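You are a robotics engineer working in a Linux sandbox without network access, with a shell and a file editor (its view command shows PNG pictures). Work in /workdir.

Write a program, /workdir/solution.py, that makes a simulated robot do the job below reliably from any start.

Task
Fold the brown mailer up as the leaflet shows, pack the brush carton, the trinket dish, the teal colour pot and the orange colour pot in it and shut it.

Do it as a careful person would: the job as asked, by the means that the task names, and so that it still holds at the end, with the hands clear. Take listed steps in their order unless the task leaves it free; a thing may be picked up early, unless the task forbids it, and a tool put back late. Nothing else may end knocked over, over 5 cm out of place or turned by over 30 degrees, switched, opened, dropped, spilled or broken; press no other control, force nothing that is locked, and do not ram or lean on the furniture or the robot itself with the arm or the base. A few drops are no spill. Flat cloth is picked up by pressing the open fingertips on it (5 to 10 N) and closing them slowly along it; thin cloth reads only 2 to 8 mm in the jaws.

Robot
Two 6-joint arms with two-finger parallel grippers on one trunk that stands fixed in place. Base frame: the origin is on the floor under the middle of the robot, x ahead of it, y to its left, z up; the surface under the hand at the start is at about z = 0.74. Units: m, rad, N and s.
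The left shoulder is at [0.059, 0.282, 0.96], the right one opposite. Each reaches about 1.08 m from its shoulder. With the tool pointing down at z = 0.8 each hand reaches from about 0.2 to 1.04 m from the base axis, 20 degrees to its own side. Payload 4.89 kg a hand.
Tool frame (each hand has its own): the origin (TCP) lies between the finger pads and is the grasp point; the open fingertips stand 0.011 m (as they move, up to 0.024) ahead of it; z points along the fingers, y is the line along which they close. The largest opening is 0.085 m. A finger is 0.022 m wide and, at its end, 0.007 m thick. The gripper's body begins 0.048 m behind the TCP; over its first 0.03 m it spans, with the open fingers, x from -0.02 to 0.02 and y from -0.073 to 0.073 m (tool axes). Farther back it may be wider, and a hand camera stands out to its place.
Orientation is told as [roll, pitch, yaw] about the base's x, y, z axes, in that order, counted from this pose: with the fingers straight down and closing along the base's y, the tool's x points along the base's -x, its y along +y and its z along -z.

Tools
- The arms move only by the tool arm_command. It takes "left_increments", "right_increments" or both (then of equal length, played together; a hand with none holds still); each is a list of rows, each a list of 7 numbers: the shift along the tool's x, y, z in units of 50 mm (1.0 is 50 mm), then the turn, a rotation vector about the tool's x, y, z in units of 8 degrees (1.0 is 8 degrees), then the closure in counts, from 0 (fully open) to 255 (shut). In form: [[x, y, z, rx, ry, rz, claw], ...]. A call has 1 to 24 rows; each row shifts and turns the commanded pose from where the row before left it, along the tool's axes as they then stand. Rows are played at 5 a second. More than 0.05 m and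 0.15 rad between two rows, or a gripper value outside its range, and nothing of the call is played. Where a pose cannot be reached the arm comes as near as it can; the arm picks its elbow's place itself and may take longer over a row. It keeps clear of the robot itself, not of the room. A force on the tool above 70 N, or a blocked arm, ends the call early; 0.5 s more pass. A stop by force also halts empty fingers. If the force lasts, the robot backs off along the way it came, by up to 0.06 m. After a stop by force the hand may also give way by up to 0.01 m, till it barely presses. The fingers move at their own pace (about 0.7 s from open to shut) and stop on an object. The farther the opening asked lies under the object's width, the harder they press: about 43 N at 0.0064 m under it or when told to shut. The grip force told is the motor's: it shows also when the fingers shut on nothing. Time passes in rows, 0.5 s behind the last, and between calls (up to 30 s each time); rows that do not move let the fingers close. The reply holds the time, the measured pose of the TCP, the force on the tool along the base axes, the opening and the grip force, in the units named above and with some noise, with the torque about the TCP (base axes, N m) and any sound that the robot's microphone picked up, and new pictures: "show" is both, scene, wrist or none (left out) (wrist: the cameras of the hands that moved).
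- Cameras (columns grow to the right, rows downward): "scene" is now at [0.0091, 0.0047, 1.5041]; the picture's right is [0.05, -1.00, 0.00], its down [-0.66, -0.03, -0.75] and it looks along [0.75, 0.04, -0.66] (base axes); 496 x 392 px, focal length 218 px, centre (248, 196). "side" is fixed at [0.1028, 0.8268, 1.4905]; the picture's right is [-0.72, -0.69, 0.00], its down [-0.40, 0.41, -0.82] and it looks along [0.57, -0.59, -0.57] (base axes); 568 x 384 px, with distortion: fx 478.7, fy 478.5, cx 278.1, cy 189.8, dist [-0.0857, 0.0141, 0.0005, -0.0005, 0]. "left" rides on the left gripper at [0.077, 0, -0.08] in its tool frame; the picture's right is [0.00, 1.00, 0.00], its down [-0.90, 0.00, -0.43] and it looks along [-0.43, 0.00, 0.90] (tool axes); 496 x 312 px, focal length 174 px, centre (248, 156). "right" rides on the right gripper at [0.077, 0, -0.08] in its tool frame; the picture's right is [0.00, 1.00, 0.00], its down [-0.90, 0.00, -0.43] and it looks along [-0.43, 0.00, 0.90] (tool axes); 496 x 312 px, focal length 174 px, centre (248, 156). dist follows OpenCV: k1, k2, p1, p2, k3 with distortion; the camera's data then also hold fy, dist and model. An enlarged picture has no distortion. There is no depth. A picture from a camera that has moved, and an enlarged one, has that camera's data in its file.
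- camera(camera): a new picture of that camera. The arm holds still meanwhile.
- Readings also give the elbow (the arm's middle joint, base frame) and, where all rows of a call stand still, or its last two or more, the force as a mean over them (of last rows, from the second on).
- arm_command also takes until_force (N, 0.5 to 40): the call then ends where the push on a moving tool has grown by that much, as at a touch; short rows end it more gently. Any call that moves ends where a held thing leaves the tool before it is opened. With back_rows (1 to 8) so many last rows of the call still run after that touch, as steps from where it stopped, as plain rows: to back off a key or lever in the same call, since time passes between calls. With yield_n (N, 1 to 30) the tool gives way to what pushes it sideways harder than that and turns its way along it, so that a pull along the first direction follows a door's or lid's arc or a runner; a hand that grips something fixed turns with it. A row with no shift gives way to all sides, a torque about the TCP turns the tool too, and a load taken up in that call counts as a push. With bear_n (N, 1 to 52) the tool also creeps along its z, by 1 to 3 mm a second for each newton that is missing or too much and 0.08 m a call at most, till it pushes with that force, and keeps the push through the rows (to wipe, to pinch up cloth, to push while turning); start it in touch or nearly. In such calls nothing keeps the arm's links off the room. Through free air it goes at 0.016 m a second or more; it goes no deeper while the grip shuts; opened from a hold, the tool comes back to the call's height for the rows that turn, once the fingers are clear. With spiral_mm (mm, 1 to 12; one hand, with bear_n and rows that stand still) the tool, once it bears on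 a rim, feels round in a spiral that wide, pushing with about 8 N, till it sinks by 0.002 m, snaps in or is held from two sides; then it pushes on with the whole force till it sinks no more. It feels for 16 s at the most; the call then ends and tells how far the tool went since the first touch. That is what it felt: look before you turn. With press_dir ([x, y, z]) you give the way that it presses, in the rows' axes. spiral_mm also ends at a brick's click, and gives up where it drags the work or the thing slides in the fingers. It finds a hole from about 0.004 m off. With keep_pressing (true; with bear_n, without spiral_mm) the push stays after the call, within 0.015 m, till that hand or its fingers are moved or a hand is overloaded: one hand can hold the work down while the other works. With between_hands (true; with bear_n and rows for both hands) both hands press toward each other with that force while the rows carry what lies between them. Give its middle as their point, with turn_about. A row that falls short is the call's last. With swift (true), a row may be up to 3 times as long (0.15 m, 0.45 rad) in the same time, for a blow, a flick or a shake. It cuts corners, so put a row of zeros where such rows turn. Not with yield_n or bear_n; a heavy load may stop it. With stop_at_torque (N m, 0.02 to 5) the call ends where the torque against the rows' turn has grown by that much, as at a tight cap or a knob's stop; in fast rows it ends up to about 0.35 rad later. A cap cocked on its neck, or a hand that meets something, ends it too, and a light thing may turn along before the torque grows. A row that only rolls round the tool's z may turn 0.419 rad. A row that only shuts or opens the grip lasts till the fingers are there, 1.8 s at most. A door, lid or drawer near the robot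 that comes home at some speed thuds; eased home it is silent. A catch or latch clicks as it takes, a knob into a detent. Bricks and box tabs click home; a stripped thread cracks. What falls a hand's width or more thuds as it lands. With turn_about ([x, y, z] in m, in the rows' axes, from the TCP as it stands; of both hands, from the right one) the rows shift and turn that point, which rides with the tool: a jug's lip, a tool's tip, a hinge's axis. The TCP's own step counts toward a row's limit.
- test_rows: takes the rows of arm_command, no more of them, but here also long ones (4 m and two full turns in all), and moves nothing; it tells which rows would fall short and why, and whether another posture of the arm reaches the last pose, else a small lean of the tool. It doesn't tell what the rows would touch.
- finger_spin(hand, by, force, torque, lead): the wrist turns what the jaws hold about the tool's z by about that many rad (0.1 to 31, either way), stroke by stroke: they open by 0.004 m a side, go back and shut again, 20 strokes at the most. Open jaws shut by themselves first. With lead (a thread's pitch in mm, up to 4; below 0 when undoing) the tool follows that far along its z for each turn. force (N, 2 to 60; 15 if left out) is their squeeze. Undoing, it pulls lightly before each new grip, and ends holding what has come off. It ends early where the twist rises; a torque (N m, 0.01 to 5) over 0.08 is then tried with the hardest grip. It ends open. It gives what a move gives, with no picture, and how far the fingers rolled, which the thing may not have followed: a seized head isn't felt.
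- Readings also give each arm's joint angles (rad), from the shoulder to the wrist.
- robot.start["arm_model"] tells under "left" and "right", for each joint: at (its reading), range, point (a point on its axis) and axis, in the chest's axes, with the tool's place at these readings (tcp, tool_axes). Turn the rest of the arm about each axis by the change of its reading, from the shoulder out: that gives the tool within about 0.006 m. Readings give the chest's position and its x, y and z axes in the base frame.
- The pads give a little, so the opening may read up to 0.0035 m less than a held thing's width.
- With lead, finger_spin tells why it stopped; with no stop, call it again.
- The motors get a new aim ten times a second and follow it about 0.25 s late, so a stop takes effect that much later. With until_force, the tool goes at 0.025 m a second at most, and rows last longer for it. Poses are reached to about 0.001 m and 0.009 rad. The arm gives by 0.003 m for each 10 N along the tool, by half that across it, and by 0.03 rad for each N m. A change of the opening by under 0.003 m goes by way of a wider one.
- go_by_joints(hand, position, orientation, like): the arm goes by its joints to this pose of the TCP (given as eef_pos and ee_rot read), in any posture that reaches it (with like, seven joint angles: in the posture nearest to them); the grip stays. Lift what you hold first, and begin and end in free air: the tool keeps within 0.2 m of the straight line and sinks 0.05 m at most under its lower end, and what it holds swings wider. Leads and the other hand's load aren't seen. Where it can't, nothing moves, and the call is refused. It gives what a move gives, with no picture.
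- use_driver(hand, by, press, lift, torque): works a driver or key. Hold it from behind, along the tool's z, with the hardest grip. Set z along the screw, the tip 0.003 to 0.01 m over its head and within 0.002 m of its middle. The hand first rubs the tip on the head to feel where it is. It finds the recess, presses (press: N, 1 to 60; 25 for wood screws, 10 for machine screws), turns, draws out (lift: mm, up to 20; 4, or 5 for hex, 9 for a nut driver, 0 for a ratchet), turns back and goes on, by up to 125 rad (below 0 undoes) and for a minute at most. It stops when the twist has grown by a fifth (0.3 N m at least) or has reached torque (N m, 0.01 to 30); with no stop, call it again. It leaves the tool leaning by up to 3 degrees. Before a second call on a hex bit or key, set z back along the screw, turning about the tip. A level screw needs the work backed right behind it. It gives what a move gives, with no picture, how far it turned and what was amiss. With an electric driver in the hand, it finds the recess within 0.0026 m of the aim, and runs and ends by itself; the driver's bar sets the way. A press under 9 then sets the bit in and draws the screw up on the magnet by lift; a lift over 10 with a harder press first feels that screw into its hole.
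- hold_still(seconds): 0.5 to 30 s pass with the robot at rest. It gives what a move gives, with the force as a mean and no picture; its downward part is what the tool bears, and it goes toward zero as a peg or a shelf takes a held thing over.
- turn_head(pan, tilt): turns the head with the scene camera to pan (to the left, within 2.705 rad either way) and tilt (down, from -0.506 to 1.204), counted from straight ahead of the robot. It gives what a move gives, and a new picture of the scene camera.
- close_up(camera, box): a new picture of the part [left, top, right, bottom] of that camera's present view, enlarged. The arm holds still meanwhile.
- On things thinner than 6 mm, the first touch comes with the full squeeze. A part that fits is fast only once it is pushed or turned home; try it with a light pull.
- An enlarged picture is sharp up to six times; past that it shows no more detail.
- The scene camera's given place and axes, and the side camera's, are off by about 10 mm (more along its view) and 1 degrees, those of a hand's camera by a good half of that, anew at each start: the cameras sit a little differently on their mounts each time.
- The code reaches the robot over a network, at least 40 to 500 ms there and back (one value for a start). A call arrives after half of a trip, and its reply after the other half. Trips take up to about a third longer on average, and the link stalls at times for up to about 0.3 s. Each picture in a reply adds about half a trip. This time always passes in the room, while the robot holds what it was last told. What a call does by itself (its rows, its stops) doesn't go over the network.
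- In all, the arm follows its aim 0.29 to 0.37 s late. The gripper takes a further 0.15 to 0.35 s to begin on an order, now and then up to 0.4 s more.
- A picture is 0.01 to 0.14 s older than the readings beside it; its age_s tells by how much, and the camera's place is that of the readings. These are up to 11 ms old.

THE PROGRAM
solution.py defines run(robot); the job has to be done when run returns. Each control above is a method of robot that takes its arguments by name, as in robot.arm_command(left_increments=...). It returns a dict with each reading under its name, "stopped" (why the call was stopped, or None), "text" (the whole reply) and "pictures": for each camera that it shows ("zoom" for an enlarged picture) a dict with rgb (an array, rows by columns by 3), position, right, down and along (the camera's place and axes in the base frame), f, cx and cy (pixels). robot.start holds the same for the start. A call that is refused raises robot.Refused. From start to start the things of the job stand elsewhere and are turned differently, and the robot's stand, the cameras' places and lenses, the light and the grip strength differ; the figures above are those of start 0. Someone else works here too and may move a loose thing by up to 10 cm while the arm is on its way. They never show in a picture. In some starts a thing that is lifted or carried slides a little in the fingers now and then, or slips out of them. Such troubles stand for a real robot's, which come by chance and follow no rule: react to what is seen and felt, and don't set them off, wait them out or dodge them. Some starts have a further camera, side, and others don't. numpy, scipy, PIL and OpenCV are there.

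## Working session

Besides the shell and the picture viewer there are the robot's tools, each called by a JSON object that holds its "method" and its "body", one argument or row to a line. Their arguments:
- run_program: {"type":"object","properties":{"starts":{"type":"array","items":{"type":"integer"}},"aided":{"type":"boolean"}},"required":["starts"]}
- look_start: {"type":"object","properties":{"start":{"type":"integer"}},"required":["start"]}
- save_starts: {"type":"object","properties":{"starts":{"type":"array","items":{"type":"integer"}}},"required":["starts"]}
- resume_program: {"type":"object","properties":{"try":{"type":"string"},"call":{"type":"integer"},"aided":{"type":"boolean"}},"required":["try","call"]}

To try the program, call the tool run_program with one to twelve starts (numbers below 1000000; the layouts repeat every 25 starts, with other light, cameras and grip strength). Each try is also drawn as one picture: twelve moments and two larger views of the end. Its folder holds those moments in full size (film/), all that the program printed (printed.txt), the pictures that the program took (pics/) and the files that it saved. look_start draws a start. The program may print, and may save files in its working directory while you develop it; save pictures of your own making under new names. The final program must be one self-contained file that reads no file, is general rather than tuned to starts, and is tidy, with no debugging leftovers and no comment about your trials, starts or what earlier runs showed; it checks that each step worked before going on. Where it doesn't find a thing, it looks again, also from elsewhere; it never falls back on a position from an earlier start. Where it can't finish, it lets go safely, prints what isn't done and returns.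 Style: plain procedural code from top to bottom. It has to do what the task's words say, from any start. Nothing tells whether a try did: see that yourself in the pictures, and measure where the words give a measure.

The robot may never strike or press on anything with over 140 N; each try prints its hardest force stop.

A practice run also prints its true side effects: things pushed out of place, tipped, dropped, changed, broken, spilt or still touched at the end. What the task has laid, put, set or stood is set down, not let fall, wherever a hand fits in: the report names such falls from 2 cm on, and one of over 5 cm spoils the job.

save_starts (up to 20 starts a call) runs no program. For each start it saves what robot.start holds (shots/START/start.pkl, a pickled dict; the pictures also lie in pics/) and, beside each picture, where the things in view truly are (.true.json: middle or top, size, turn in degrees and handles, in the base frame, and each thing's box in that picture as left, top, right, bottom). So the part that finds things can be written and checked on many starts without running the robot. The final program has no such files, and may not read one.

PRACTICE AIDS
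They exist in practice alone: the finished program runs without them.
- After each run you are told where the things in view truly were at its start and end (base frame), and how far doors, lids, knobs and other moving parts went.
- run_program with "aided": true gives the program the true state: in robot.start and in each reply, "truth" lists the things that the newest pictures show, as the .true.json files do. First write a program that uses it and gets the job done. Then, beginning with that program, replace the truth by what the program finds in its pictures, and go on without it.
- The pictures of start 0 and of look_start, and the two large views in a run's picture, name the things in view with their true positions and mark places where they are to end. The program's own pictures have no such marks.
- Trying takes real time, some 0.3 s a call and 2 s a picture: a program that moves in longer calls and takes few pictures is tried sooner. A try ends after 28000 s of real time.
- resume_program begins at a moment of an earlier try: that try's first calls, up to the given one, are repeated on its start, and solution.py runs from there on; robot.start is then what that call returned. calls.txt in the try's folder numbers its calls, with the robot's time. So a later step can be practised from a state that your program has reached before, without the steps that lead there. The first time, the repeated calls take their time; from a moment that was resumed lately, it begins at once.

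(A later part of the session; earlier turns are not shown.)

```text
truly, at the start (base frame, m): brown mailer middle [0.78, 0.056, 0.741], turned -125.0 degrees; brush carton middle [0.736, 0.318, 0.749], turned -109.0 degrees; brown mailer inside top [0.783, 0.054, 0.742], turned -125.0 degrees; trinket dish middle [0.903, 0.287, 0.75], turned 160.0 degrees; colour pot middle [0.731, -0.207, 0.75], turned -135.0 degrees; colour pot middle [0.925, -0.235, 0.75], turned 27.0 degrees; brown mailer right inner wall middle [0.677, -0.087, 0.741], turned to 0.0 degrees (shut 90.0, open 0.0); letter d block middle [0.68, 0.555, 0.76], turned 94.0 degrees; brown mailer right wall top middle [0.694, -0.064, 0.741], turned to 0.0 degrees (shut 90.0, open 0.0); brown mailer left front ear middle [0.779, 0.195, 0.741], turned to -0.0 degrees (shut 90.0, open 0.0); brown mailer right outer wall middle [0.711, -0.04, 0.741], turned to 0.0 degrees (shut 90.0, open 0.0); brown mailer front wall middle [0.712, 0.104, 0.741], turned to 0.0 degrees (shut 90.0, open 0.0); brown mailer right front ear middle [0.648, 0.011, 0.741], turned to -0.0 degrees (shut 90.0, open 0.0); letter a block middle [0.74, 0.555, 0.76], turned -85.0 degrees; pouring collar middle [0.69, -0.4, 0.746], turned -90.0 degrees; letter e block middle [0.68, 0.605, 0.76], turned -93.0 degrees
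truly, at the end (base frame, m): brown mailer middle [0.78, 0.056, 0.741], turned -125.0 degrees; brush carton middle [0.736, 0.318, 0.749], turned -109.0 degrees; brown mailer inside top [0.783, 0.054, 0.742], turned -125.0 degrees; trinket dish middle [0.903, 0.287, 0.75], turned 160.0 degrees; colour pot middle [0.731, -0.207, 0.75], turned -135.0 degrees; colour pot middle [0.925, -0.235, 0.75], turned 27.0 degrees; plaster cup model middle [0.685, -0.495, 0.766], turned -90.0 degrees; pouring collar middle [0.69, -0.4, 0.746], turned -90.0 degrees; letter d block middle [0.68, 0.555, 0.76], turned 94.0 degrees; letter e block middle [0.68, 0.605, 0.76], turned -93.0 degrees; foot ring middle [0.69, -0.58, 0.745], turned -90.0 degrees; letter a block middle [0.74, 0.555, 0.76], turned -85.0 degrees; letter h block middle [0.68, 0.655, 0.76], turned -87.0 degrees; letter m block middle [0.74, 0.605, 0.76], turned -92.0 degrees; mould key middle [0.785, -0.373, 0.748], turned -90.0 degrees; type tray middle [0.71, 0.655, 0.745], turned -90.0 degrees
truly, parts that move: brown mailer right inner wall turns from 90 (shut) to 0 (open) degrees: 0 at the start, 0 to 0 on the way, 0 at the end; brown mailer right wall top turns from 90 (shut) to 0 (open) degrees: 0 at the start, 0 to 0 on the way, 0 at the end; brown mailer left front ear turns from 90 (shut) to 0 (open) degrees: -0 at the start, -0 to -0 on the way, -0 at the end; brown mailer right outer wall turns from 90 (shut) to 0 (open) degrees: 0 at the start, 0 to 0 on the way, 0 at the end; brown mailer front wall turns from 90 (shut) to 0 (open) degrees: 0 at the start, 0 to 0 on the way, 0 at the end; brown mailer right front ear turns from 90 (shut) to 0 (open) degrees: -0 at the start, -0 to -0 on the way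, -0 at the end; brown mailer back wall turns from 90 (shut) to 0 (open) degrees: -0 at the start, -0 to -0 on the way, -0 at the end; brown mailer right back ear turns from 90 (shut) to 0 (open) degrees: 0 at the start, 0 to 0 on the way, 0 at the end
054, 0.742], 'size': [0.142, 0.086], 'yaw': -125.0}, {'name': 'trinket dish', 'centre': [0.903, 0.287, 0.75], 'size': [0.058, 0.055, 0.02], 'yaw': 160.0, 'tilt': 0, 'foot_top_z': [0.74, 0.76]}, {'name': 'colour pot', 'centre': [0.731, -0.207, 0.75], 'size': [0.037, 0.037, 0.021], 'yaw': -135.0, 'tilt': 0, 'foot_top_z': [0.74, 0.761]}, {'name': 'colour pot', 'centre': [0.925, -0.235, 0.75], 'size': [0.037, 0.037, 0.021], 'yaw': 27.0, 'tilt': 0, 'foot_top_z': [0.74, 0.761]}, {'name': 'brown mailer right outer wall', 'centre': [0.711, -0.04, 0.741], 'moves': 'turns', 'axis': [-0.81, 0.58, 0.0], 'pivot': [0.727, -0.018, 0.741], 'now': 0.0, 'shut_open': [90.0, 0.0]}, {'name': 'brown mailer front wall', 'centre': [0.712, 0.104, 0.741], 'moves': 'turns', 'axis': [0.58, 0.81, 0.0], 'pivot': [0.734, 0.089, 0.741], 'now': 0.0, 'shut_open': [90.0, 0.0]}, {'name': 'brown mailer right front ear', 'centre': [0.648, 0.011, 0.741], 'handles': [[0.64, -0.007, 0.741]], 'moves': 'turns', 'axis': [-0.81, 0.58, 0.0], 'pivot': [0.66, 0.033, 0.741], 'now': -0.0, 'shut_open': [90.0, 0.0]}, {'name': 'brown mailer right wall top', 'centre': [0.694, -0.064, 0.741], 'moves': 'turns', 'axis': [-0.81, 0.58, 0.0], 'pivot': [0.695, -0.062, 0.741], 'now': 0.0, 'shut_open': [90.0, 0.0]}, {'name': 'brown mailer back wall', 'centre': [0.847, 0.008, 0.741], 'moves': 'turns', 'axis': [-0.58, -0.81, 0.0], 'pivot': [0.825, 0.024, 0.741], 'now': -0.0, 'shut_open': [90.0, 0.0]}, {'name': 'brown mailer right back ear', 'centre': [0.78, -0.083, 0.741], 'handles': [[0.766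, -0.097, 0.741]], 'moves': 'turns', 'axis': [-0.81, 0.58, 0.0], 'pivot': [0.796, -0.064, 0.741], 'now': 0.0, 'shut_open': [90.0, 0.0]}, {'name': 'brown mailer right inner wall', 'centre': [0.677, -0.087, 0.741], 'handles': [[0.666, -0.103, 0.741]], 'moves': 'turns', 'axis': [-0.81, 0.58, 0.0], 'pivot': [0.693, -0.066, 0.741], 'now': 0.0, 'shut_open': [90.0, 0.0]}, {'name': 'letter d block', 'centre': [0.68, 0.555, 0.76], 'size': [0.016, 0.028, 0.031], 'yaw': 94.0, 'tilt': 0, 'foot_top_z': [0.745, 0.776]}, {'name': 'brown mailer left outer wall', 'centre': [0.848, 0.152, 0.741], 'moves': 'turns', 'axis': [0.81, -0.58, 0.0], 'pivot': [0.832, 0.13, 0.741], 'now': -0.0, 'shut_open': [90.0, 0.0]}, {'name': 'brown mailer left front ear', 'centre': [0.779, 0.195, 0.741], 'handles': [[0.793, 0.209, 0.741]], 'moves': 'turns', 'axis': [0.81, -0.58, 0.0], 'pivot': [0.763, 0.176, 0.741], 'now': -0.0, 'shut_open': [90.0, 0.0]}], 'pictures': {}}

start 15: the program ran to its end; ended at 76 s after 39 calls; force stops 0; side effects: none; picture: runs/035_start15/film.png
truly, at the start (base frame, m): brown mailer middle [0.729, -0.059, 0.741], turned -64.0 degrees; brush carton middle [0.679, 0.327, 0.749], turned 105.0 degrees; brown mailer inside top [0.732, -0.057, 0.742], turned -64.0 degrees; trinket dish middle [0.867, 0.157, 0.75], turned -127.0 degrees; colour pot middle [0.88, -0.356, 0.75], turned 83.0 degrees; colour pot middle [0.701, -0.344, 0.75], turned 170.0 degrees; brown mailer left inner wall middle [0.651, 0.099, 0.741], turned to 0.0 degrees (shut 90.0, open 0.0); brown mailer left wall top middle [0.663, 0.073, 0.741], turned to 0.0 degrees (shut 90.0, open 0.0); brown mailer left outer wall middle [0.677, 0.047, 0.741], turned to 0.0 degrees (shut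 90.0, open 0.0); letter d block middle [0.68, 0.455, 0.76], turned 94.0 degrees; brown mailer left back ear middle [0.752, 0.078, 0.741], turned to 0.0 degrees (shut 90.0, open 0.0); brown mailer left front ear middle [0.606, 0.006, 0.741], turned to -0.0 degrees (shut 90.0, open 0.0); brown mailer right front ear middle [0.706, -0.196, 0.741], turned to -0.0 degrees (shut 90.0, open 0.0); letter a block middle [0.74, 0.455, 0.76], turned -85.0 degrees; pouring collar middle [0.69, -0.5, 0.746], turned -90.0 degrees; letter e block middle [0.68, 0.505, 0.76], turned -93.0 degrees
truly, at the end (base frame, m): brown mailer middle [0.729, -0.059, 0.741], turned -64.0 degrees; brush carton middle [0.679, 0.327, 0.749], turned 105.0 degrees; brown mailer inside top [0.732, -0.057, 0.742], turned -64.0 degrees; trinket dish middle [0.867, 0.157, 0.75], turned -127.0 degrees; colour pot middle [0.88, -0.356, 0.75], turned 83.0 degrees; colour pot middle [0.701, -0.344, 0.75], turned 170.0 degrees; letter d block middle [0.68, 0.455, 0.76], turned 94.0 degrees; letter e block middle [0.68, 0.505, 0.76], turned -93.0 degrees; pouring collar middle [0.69, -0.5, 0.746], turned -90.0 degrees; letter h block middle [0.68, 0.555, 0.76], turned -87.0 degrees; letter a block middle [0.74, 0.455, 0.76], turned -85.0 degrees; plaster cup model middle [0.685, -0.595, 0.766], turned -90.0 degrees; letter a block middle [0.68, 0.605, 0.76], turned -94.0 degrees; letter m block middle [0.74, 0.505, 0.76], turned -92.0 degrees; type tray middle [0.71, 0.555, 0.745], turned -90.0 degrees; letter k block middle [0.74, 0.555, 0.76], turned -86.0 degrees
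truly, parts that move: brown mailer left inner wall turns from 90 (shut) to 0 (open) degrees: 0 at the start, 0 to 0 on the way, 0 at the end; brown mailer left wall top turns from 90 (shut) to 0 (open) degrees: 0 at the start, 0 to 0 on the way, 0 at the end; brown mailer left outer wall turns from 90 (shut) to 0 (open) degrees: 0 at the start, 0 to 0 on the way, 0 at the end; brown mailer left back ear turns from 90 (shut) to 0 (open) degrees: 0 at the start, 0 to 0 on the way, 0 at the end; brown mailer left front ear turns from 90 (shut) to 0 (open) degrees: -0 at the start, -0 to -0 on the way, -0 at the end; brown mailer right front ear turns from 90 (shut) to 0 (open) degrees: -0 at the start, -0 to -0 on the way, -0 at the end; brown mailer front wall turns from 90 (shut) to 0 (open) degrees: -0 at the start, -0 to -0 on the way, -0 at the end; brown mailer back wall turns from 90 (shut) to 0 (open) degrees: -0 at the start, -0 to -0 on the way, -0 at the end
 105.0, 'tilt': 0, 'foot_top_z': [0.74, 0.758]}, {'name': 'brown mailer inside', 'top': [0.732, -0.057, 0.742], 'size': [0.142, 0.086], 'yaw': -64.0}, {'name': 'trinket dish', 'centre': [0.867, 0.157, 0.75], 'size': [0.058, 0.055, 0.02], 'yaw': -127.0, 'tilt': 1, 'foot_top_z': [0.74, 0.761]}, {'name': 'colour pot', 'centre': [0.88, -0.356, 0.75], 'size': [0.037, 0.037, 0.021], 'yaw': 83.0, 'tilt': 0, 'foot_top_z': [0.74, 0.761]}, {'name': 'colour pot', 'centre': [0.701, -0.344, 0.75], 'size': [0.037, 0.037, 0.021], 'yaw': 170.0, 'tilt': 0, 'foot_top_z': [0.74, 0.761]}, {'name': 'brown mailer front wall', 'centre': [0.655, -0.096, 0.741], 'moves': 'turns', 'axis': [-0.44, 0.9, 0.0], 'pivot': [0.679, -0.084, 0.741], 'now': -0.0, 'shut_open': [90.0, 0.0]}, {'name': 'brown mailer left outer wall', 'centre': [0.677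, 0.047, 0.741], 'moves': 'turns', 'axis': [0.9, 0.44, 0.0], 'pivot': [0.689, 0.022, 0.741], 'now': 0.0, 'shut_open': [90.0, 0.0]}, {'name': 'brown mailer left front ear', 'centre': [0.606, 0.006, 0.741], 'handles': [[0.601, 0.025, 0.741]], 'moves': 'turns', 'axis': [0.9, 0.44, 0.0], 'pivot': [0.615, -0.017, 0.741], 'now': -0.0, 'shut_open': [90.0, 0.0]}, {'name': 'brown mailer left wall top', 'centre': [0.663, 0.073, 0.741], 'moves': 'turns', 'axis': [0.9, 0.44, 0.0], 'pivot': [0.665, 0.071, 0.741], 'now': 0.0, 'shut_open': [90.0, 0.0]}, {'name': 'brown mailer back wall', 'centre': [0.803, -0.022, 0.741], 'moves': 'turns', 'axis': [0.44, -0.9, 0.0], 'pivot': [0.779, -0.034, 0.741], 'now': -0.0, 'shut_open': [90.0, 0.0]}, {'name': 'letter d block', 'centre': [0.68, 0.455, 0.76], 'size': [0.016, 0.028, 0.031], 'yaw': 94.0, 'tilt': 0, 'foot_top_z': [0.745, 0.776]}, {'name': 'brown mailer left back ear', 'centre': [0.752, 0.078, 0.741], 'handles': [[0.74, 0.094, 0.741]], 'moves': 'turns', 'axis': [0.9, 0.44, 0.0], 'pivot': [0.764, 0.057, 0.741], 'now': 0.0, 'shut_open': [90.0, 0.0]}, {'name': 'letter e block', 'centre': [0.68, 0.505, 0.76], 'size': [0.016, 0.028, 0.031], 'yaw': -93.0, 'tilt': 0, 'foot_top_z': [0.745, 0.776]}, {'name': 'brown mailer left inner wall', 'centre': [0.651, 0.099, 0.741], 'handles': [[0.642, 0.116, 0.741]], 'moves': 'turns', 'axis': [0.9, 0.44, 0.0], 'pivot': [0.662, 0.075, 0.741], 'now': 0.0, 'shut_open': [90.0, 0.0]}, {'name': 'brown mailer right outer wall', 'centre': [0.781, -0.165, 0.741], 'moves': 'turns', 'axis': [-0.9, -0.44, 0.0], 'pivot': [0.769, -0.14, 0.741], 'now': -0.0, 'shut_open': [90.0, 0.0]}], 'pictures': {}}

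start 16: the program ran to its end; ended at 58 s after 39 calls; force stops 0; side effects: none; picture: runs/035_start16/film.png
truly, at the start (base frame, m): brown mailer middle [0.704, -0.083, 0.741], turned -89.0 degrees; brush carton middle [0.694, 0.261, 0.749], turned -156.0 degrees; brown mailer inside top [0.708, -0.083, 0.742], turned -89.0 degrees; trinket dish middle [0.912, 0.156, 0.75], turned 25.0 degrees; colour pot middle [0.976, -0.249, 0.75], turned -16.0 degrees; colour pot middle [0.851, -0.302, 0.75], turned 145.0 degrees; letter d block middle [0.68, 0.405, 0.76], turned 94.0 degrees; letter a block middle [0.74, 0.405, 0.76], turned -85.0 degrees; letter e block middle [0.68, 0.455, 0.76], turned -93.0 degrees; brown mailer left inner wall middle [0.701, 0.093, 0.741], turned to 0.0 degrees (shut 90.0, open 0.0); brass thumb nut middle [0.83, 0.315, 0.746], turned -90.0 degrees; letter m block middle [0.74, 0.455, 0.76], turned -92.0 degrees; brown mailer left wall top middle [0.701, 0.064, 0.741], turned to 0.0 degrees (shut 90.0, open 0.0); letter h block middle [0.68, 0.505, 0.76], turned -87.0 degrees; brown mailer left front ear middle [0.62, 0.028, 0.741], turned to -0.0 degrees (shut 90.0, open 0.0); brown mailer left outer wall middle [0.702, 0.035, 0.741], turned to -0.0 degrees (shut 90.0, open 0.0)
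truly, at the end (base frame, m): brown mailer middle [0.704, -0.083, 0.741], turned -89.0 degrees; brush carton middle [0.694, 0.261, 0.749], turned -156.0 degrees; brown mailer inside top [0.708, -0.083, 0.742], turned -89.0 degrees; trinket dish middle [0.912, 0.156, 0.75], turned 25.0 degrees; colour pot middle [0.976, -0.249, 0.75], turned -16.0 degrees; colour pot middle [0.851, -0.302, 0.75], turned 145.0 degrees; letter e block middle [0.68, 0.455, 0.76], turned -93.0 degrees; letter d block middle [0.68, 0.405, 0.76], turned 94.0 degrees; letter h block middle [0.68, 0.505, 0.76], turned -87.0 degrees; letter a block middle [0.68, 0.555, 0.76], turned -94.0 degrees; type tray middle [0.71, 0.505, 0.745], turned -90.0 degrees; pouring collar middle [0.69, -0.55, 0.746], turned -90.0 degrees; letter m block middle [0.74, 0.455, 0.76], turned -92.0 degrees; letter a block middle [0.74, 0.405, 0.76], turned -85.0 degrees; letter k block middle [0.74, 0.505, 0.76], turned -86.0 degrees; letter d block middle [0.74, 0.555, 0.76], turned 87.0 degrees
truly, parts that move: brown mailer left inner wall turns from 90 (shut) to 0 (open) degrees: 0 at the start, 0 to 0 on the way, 0 at the end; brown mailer left wall top turns from 90 (shut) to 0 (open) degrees: 0 at the start, 0 to 0 on the way, 0 at the end; brown mailer left front ear turns from 90 (shut) to 0 (open) degrees: -0 at the start, -0 to -0 on the way, -0 at the end; brown mailer left outer wall turns from 90 (shut) to 0 (open) degrees: -0 at the start, -0 to -0 on the way, -0 at the end; brown mailer front wall turns from 90 (shut) to 0 (open) degrees: 0 at the start, 0 to 0 on the way, 0 at the end; brown mailer back wall turns from 90 (shut) to 0 (open) degrees: -0 at the start, -0 to -0 on the way, -0 at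 the end; brown mailer right outer wall turns from 90 (shut) to 0 (open) degrees: 0 at the start, 0 to 0 on the way, 0 at the end; brown mailer right front ear turns from 90 (shut) to 0 (open) degrees: -0 at the start, -0 to -0 on the way, -0 at the end
n', 'centre': [0.694, 0.261, 0.749], 'size': [0.095, 0.028, 0.018], 'yaw': -156.0, 'tilt': 0, 'foot_top_z': [0.74, 0.758]}, {'name': 'brown mailer inside', 'top': [0.708, -0.083, 0.742], 'size': [0.142, 0.086], 'yaw': -89.0}, {'name': 'trinket dish', 'centre': [0.912, 0.156, 0.75], 'size': [0.058, 0.055, 0.02], 'yaw': 25.0, 'tilt': 0, 'foot_top_z': [0.74, 0.76]}, {'name': 'colour pot', 'centre': [0.976, -0.249, 0.75], 'size': [0.037, 0.037, 0.021], 'yaw': -16.0, 'tilt': 0, 'foot_top_z': [0.74, 0.761]}, {'name': 'colour pot', 'centre': [0.851, -0.302, 0.75], 'size': [0.037, 0.037, 0.021], 'yaw': 145.0, 'tilt': 0, 'foot_top_z': [0.74, 0.761]}, {'name': 'brown mailer front wall', 'centre': [0.621, -0.085, 0.741], 'moves': 'turns', 'axis': [-0.02, 1.0, 0.0], 'pivot': [0.648, -0.084, 0.741], 'now': 0.0, 'shut_open': [90.0, 0.0]}, {'name': 'brown mailer back wall', 'centre': [0.787, -0.082, 0.741], 'moves': 'turns', 'axis': [0.02, -1.0, 0.0], 'pivot': [0.76, -0.082, 0.741], 'now': -0.0, 'shut_open': [90.0, 0.0]}, {'name': 'letter e block', 'centre': [0.68, 0.455, 0.76], 'size': [0.016, 0.028, 0.031], 'yaw': -93.0, 'tilt': 0, 'foot_top_z': [0.745, 0.776]}, {'name': 'letter d block', 'centre': [0.68, 0.405, 0.76], 'size': [0.016, 0.028, 0.031], 'yaw': 94.0, 'tilt': 0, 'foot_top_z': [0.745, 0.776]}, {'name': 'brown mailer left outer wall', 'centre': [0.702, 0.035, 0.741], 'moves': 'turns', 'axis': [1.0, 0.02, 0.0], 'pivot': [0.702, 0.007, 0.741], 'now': -0.0, 'shut_open': [90.0, 0.0]}, {'name': 'brown mailer left front ear', 'centre':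 [0.62, 0.028, 0.741], 'handles': [[0.624, 0.048, 0.741]], 'moves': 'turns', 'axis': [1.0, 0.02, 0.0], 'pivot': [0.619, 0.003, 0.741], 'now': -0.0, 'shut_open': [90.0, 0.0]}, {'name': 'brown mailer right outer wall', 'centre': [0.706, -0.201, 0.741], 'moves': 'turns', 'axis': [-1.0, -0.02, 0.0], 'pivot': [0.705, -0.174, 0.741], 'now': 0.0, 'shut_open': [90.0, 0.0]}, {'name': 'brown mailer right front ear', 'centre': [0.624, -0.198, 0.741], 'handles': [[0.629, -0.217, 0.741]], 'moves': 'turns', 'axis': [-1.0, -0.02, 0.0], 'pivot': [0.622, -0.173, 0.741], 'now': -0.0, 'shut_open': [90.0, 0.0]}, {'name': 'letter h block', 'centre': [0.68, 0.505, 0.76], 'size': [0.016, 0.028, 0.031], 'yaw': -87.0, 'tilt': 0, 'foot_top_z': [0.745, 0.776]}, {'name': 'brown mailer left wall top', 'centre': [0.701, 0.064, 0.741], 'moves': 'turns', 'axis': [1.0, 0.02, 0.0], 'pivot': [0.701, 0.061, 0.741], 'now': 0.0, 'shut_open': [90.0, 0.0]}], 'pictures': {}}
```

```bash
cd /workdir; ls; ls dev; cat dev/p1.py
```

```text
dev
pics
runs
shots
solution.py
start0
view
geo.py
kin.py
lay.py
lib0.py
lib1.py
lib2.py
lib3.py
mont.py
p1.py
reach.py
util.py
"""Folds a flat mailer into a box, packs four things in it and shuts it.

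Lengths are in mm and angles in degrees. A pose is (TCP position, tool axes, jaw opening).
The mailer's own frame has its origin in the middle of the base panel, v pointing to the lid
and u to the side. In a hand's poses u counts toward that hand's own side, and so do azimuths:
0 is outward, 90 toward the lid, -90 toward the front wall, 180 inward.
"""
import cv2
import numpy as np
from scipy import ndimage
from scipy.optimize import least_squares
from scipy.spatial.transform import Rotation

HANDS = ("left", "right")
SIDE = {"left": 1, "right": -1}
OTHER = {"left": "right", "right": "left"}
X, Y, Z = np.eye(3)
FINGERS_DOWN = np.diag([-1.0, 1.0, -1.0])
TABLE_Z = 740.0
OPEN = 85.0

state = {}


class Trouble(Exception):
    """A step did not work."""


# ---------------------------------------------------------------- geometry

def turn(axis, angle):
    return Rotation.from_rotvec(np.asarray(axis, float) * np.radians(angle)).as_matrix()


def unit(angle):
    return np.array([np.cos(np.radians(angle)), np.sin(np.radians(angle))])


def level(angle):
    return np.append(unit(angle), 0.0)


def bearing(vector):
    return np.degrees(np.arctan2(vector[1], vector[0]))


def wrap(angle, period=360):
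    return (angle + period / 2) % period - period / 2


def tip_length(opening):
    """How far the fingertips stand ahead of the TCP."""
    return np.interp(opening, [0, 21, 42, 64, 85], [23.9, 23.5, 21.5, 17.5, 10.8])


def hand_axes(camera, lean=0, toward=0):
    """Fingers down, the hand's camera on the bearing 'camera', the wrist leaning to the bearing 'toward'."""
    return turn(level(toward + 90), lean) @ turn(Z, camera + 180) @ FINGERS_DOWN


def tip_pose(point, axes, opening=0.0, offset=(0, 0, 0)):
    """The pose that has the middle of the fingertips, plus an offset in tool axes, at a point."""
    return point - axes @ (np.asarray(offset, float) + Z * tip_length(opening)), axes, opening


def raised(pose, height):
    return pose[0] + Z * height, pose[1], pose[2]


def backed(pose, length):
    return pose[0] - pose[1][:, 2] * length, pose[1], pose[2]


def opened(pose, opening):
    return pose[0], pose[1], opening


def box_point(u, v, z=0.0):
    x, y, heading = state["box"]
    return np.array([x, y, TABLE_Z + z]) + v * level(heading) + u * level(heading + 90)


def box_bearing(hand, azimuth):
    return state["box"][2] + SIDE[hand] * (90 - azimuth)


def at(hand, u, v, z, camera=0, lean=0, toward=0, opening=0.0, offset=(0, 0, 0)):
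    """A fingertip pose in the mailer's frame, mirrored for the right hand."""
    axes = hand_axes(box_bearing(hand, camera), lean, box_bearing(hand, toward))
    return tip_pose(box_point(SIDE[hand] * u, v, z), axes, opening, offset)


# ---------------------------------------------------------------- motion

def note(reply):
    if "left_eef_pos" in reply:
        state["reply"] = reply
    state["clicks"] += sum(line.count("click") for line in reply["text"].split("\n") if line.startswith("heard"))
    return reply


def wait(seconds=0.5):
    return note(state["robot"].hold_still(seconds=seconds))


def measured(hand):
    reply = state["reply"]
    axes = Rotation.from_euler("xyz", reply[hand + "_ee_rot"]).as_matrix() @ FINGERS_DOWN
    return np.array(reply[hand + "_eef_pos"]) * 1000, axes, reply[hand + "_width"] * 1000


def force(hand):
    reply = state["reply"]
    return np.array(reply.get(hand + "_mean force", reply[hand + "_wrist_force"]))


def take_readings_as_aim():
    for hand in HANDS:
        position, axes, opening = measured(hand)
        state[hand] = position, axes, state[hand][2] if hand in state else opening


def rows_along(start, poses):
    rows = []
    for before, after in zip([start] + poses, poses):
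        shift = before[1].T @ (after[0] - before[0]) / 50
        twist = Rotation.from_matrix(before[1].T @ after[1]).as_rotvec() / np.radians(8)
        rows.append([float(n) for n in (*shift, *twist, np.clip(255 * (1 - after[2] / OPEN), 0, 255))])
    return rows


def in_steps(ways, step, twist):
    """Cuts the hands' lists of poses into equally many steps that are short enough for a row."""
    now = {hand: state[hand] for hand in ways}
    steps = {hand: [] for hand in ways}
    for k in range(max(map(len, ways.values()))):
        goal = {hand: way[min(k, len(way) - 1)] for hand, way in ways.items()}
        shift = {hand: goal[hand][0] - now[hand][0] for hand in ways}
        swing = {hand: Rotation.from_matrix(now[hand][1].T @ goal[hand][1]).as_rotvec() for hand in ways}
        count = max(max(np.linalg.norm(shift[hand]) / step, np.degrees(np.linalg.norm(swing[hand])) / twist) for hand in ways)
        count = max(1, int(np.ceil(count - 1e-6)))
        for hand in ways:
            steps[hand] += [(now[hand][0] + shift[hand] * part, now[hand][1] @ Rotation.from_rotvec(swing[hand] * part).as_matrix(),
                             goal[hand][2]) for part in np.arange(1, count + 1) / count]
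        now = goal
    return steps


def move_both(ways, step=40, twist=8):
    steps = in_steps(ways, step, twist)
    while any(steps.values()):
        rows = {hand + "_increments": rows_along(state[hand], poses[:24]) for hand, poses in steps.items()}
        reply = note(state["robot"].arm_command(**rows))
        for hand in steps:
            state[hand] = steps[hand][:24][-1]
            steps[hand] = steps[hand][24:]
        if reply["stopped"] or "short" in reply["text"]:
            print(reply["text"])
            take_readings_as_aim()
            return


def move(hand, *poses, step=40, twist=8):
    move_both({hand: list(poses)}, step, twist)


def aside(hand):
    return tip_pose(np.array([500.0, SIDE[hand] * 430.0, TABLE_Z + 230]), FINGERS_DOWN)


def viewpoint(target, distance, camera, lean, toward):
    """The pose from which a hand's camera sees a point clear of the fingers."""
    axes = hand_axes(camera, lean, toward)
    sight = axes @ turn(Y, -14) @ Z
    return target - sight * distance - axes @ np.array([77.0, 0, -80]), axes, 0.0
```

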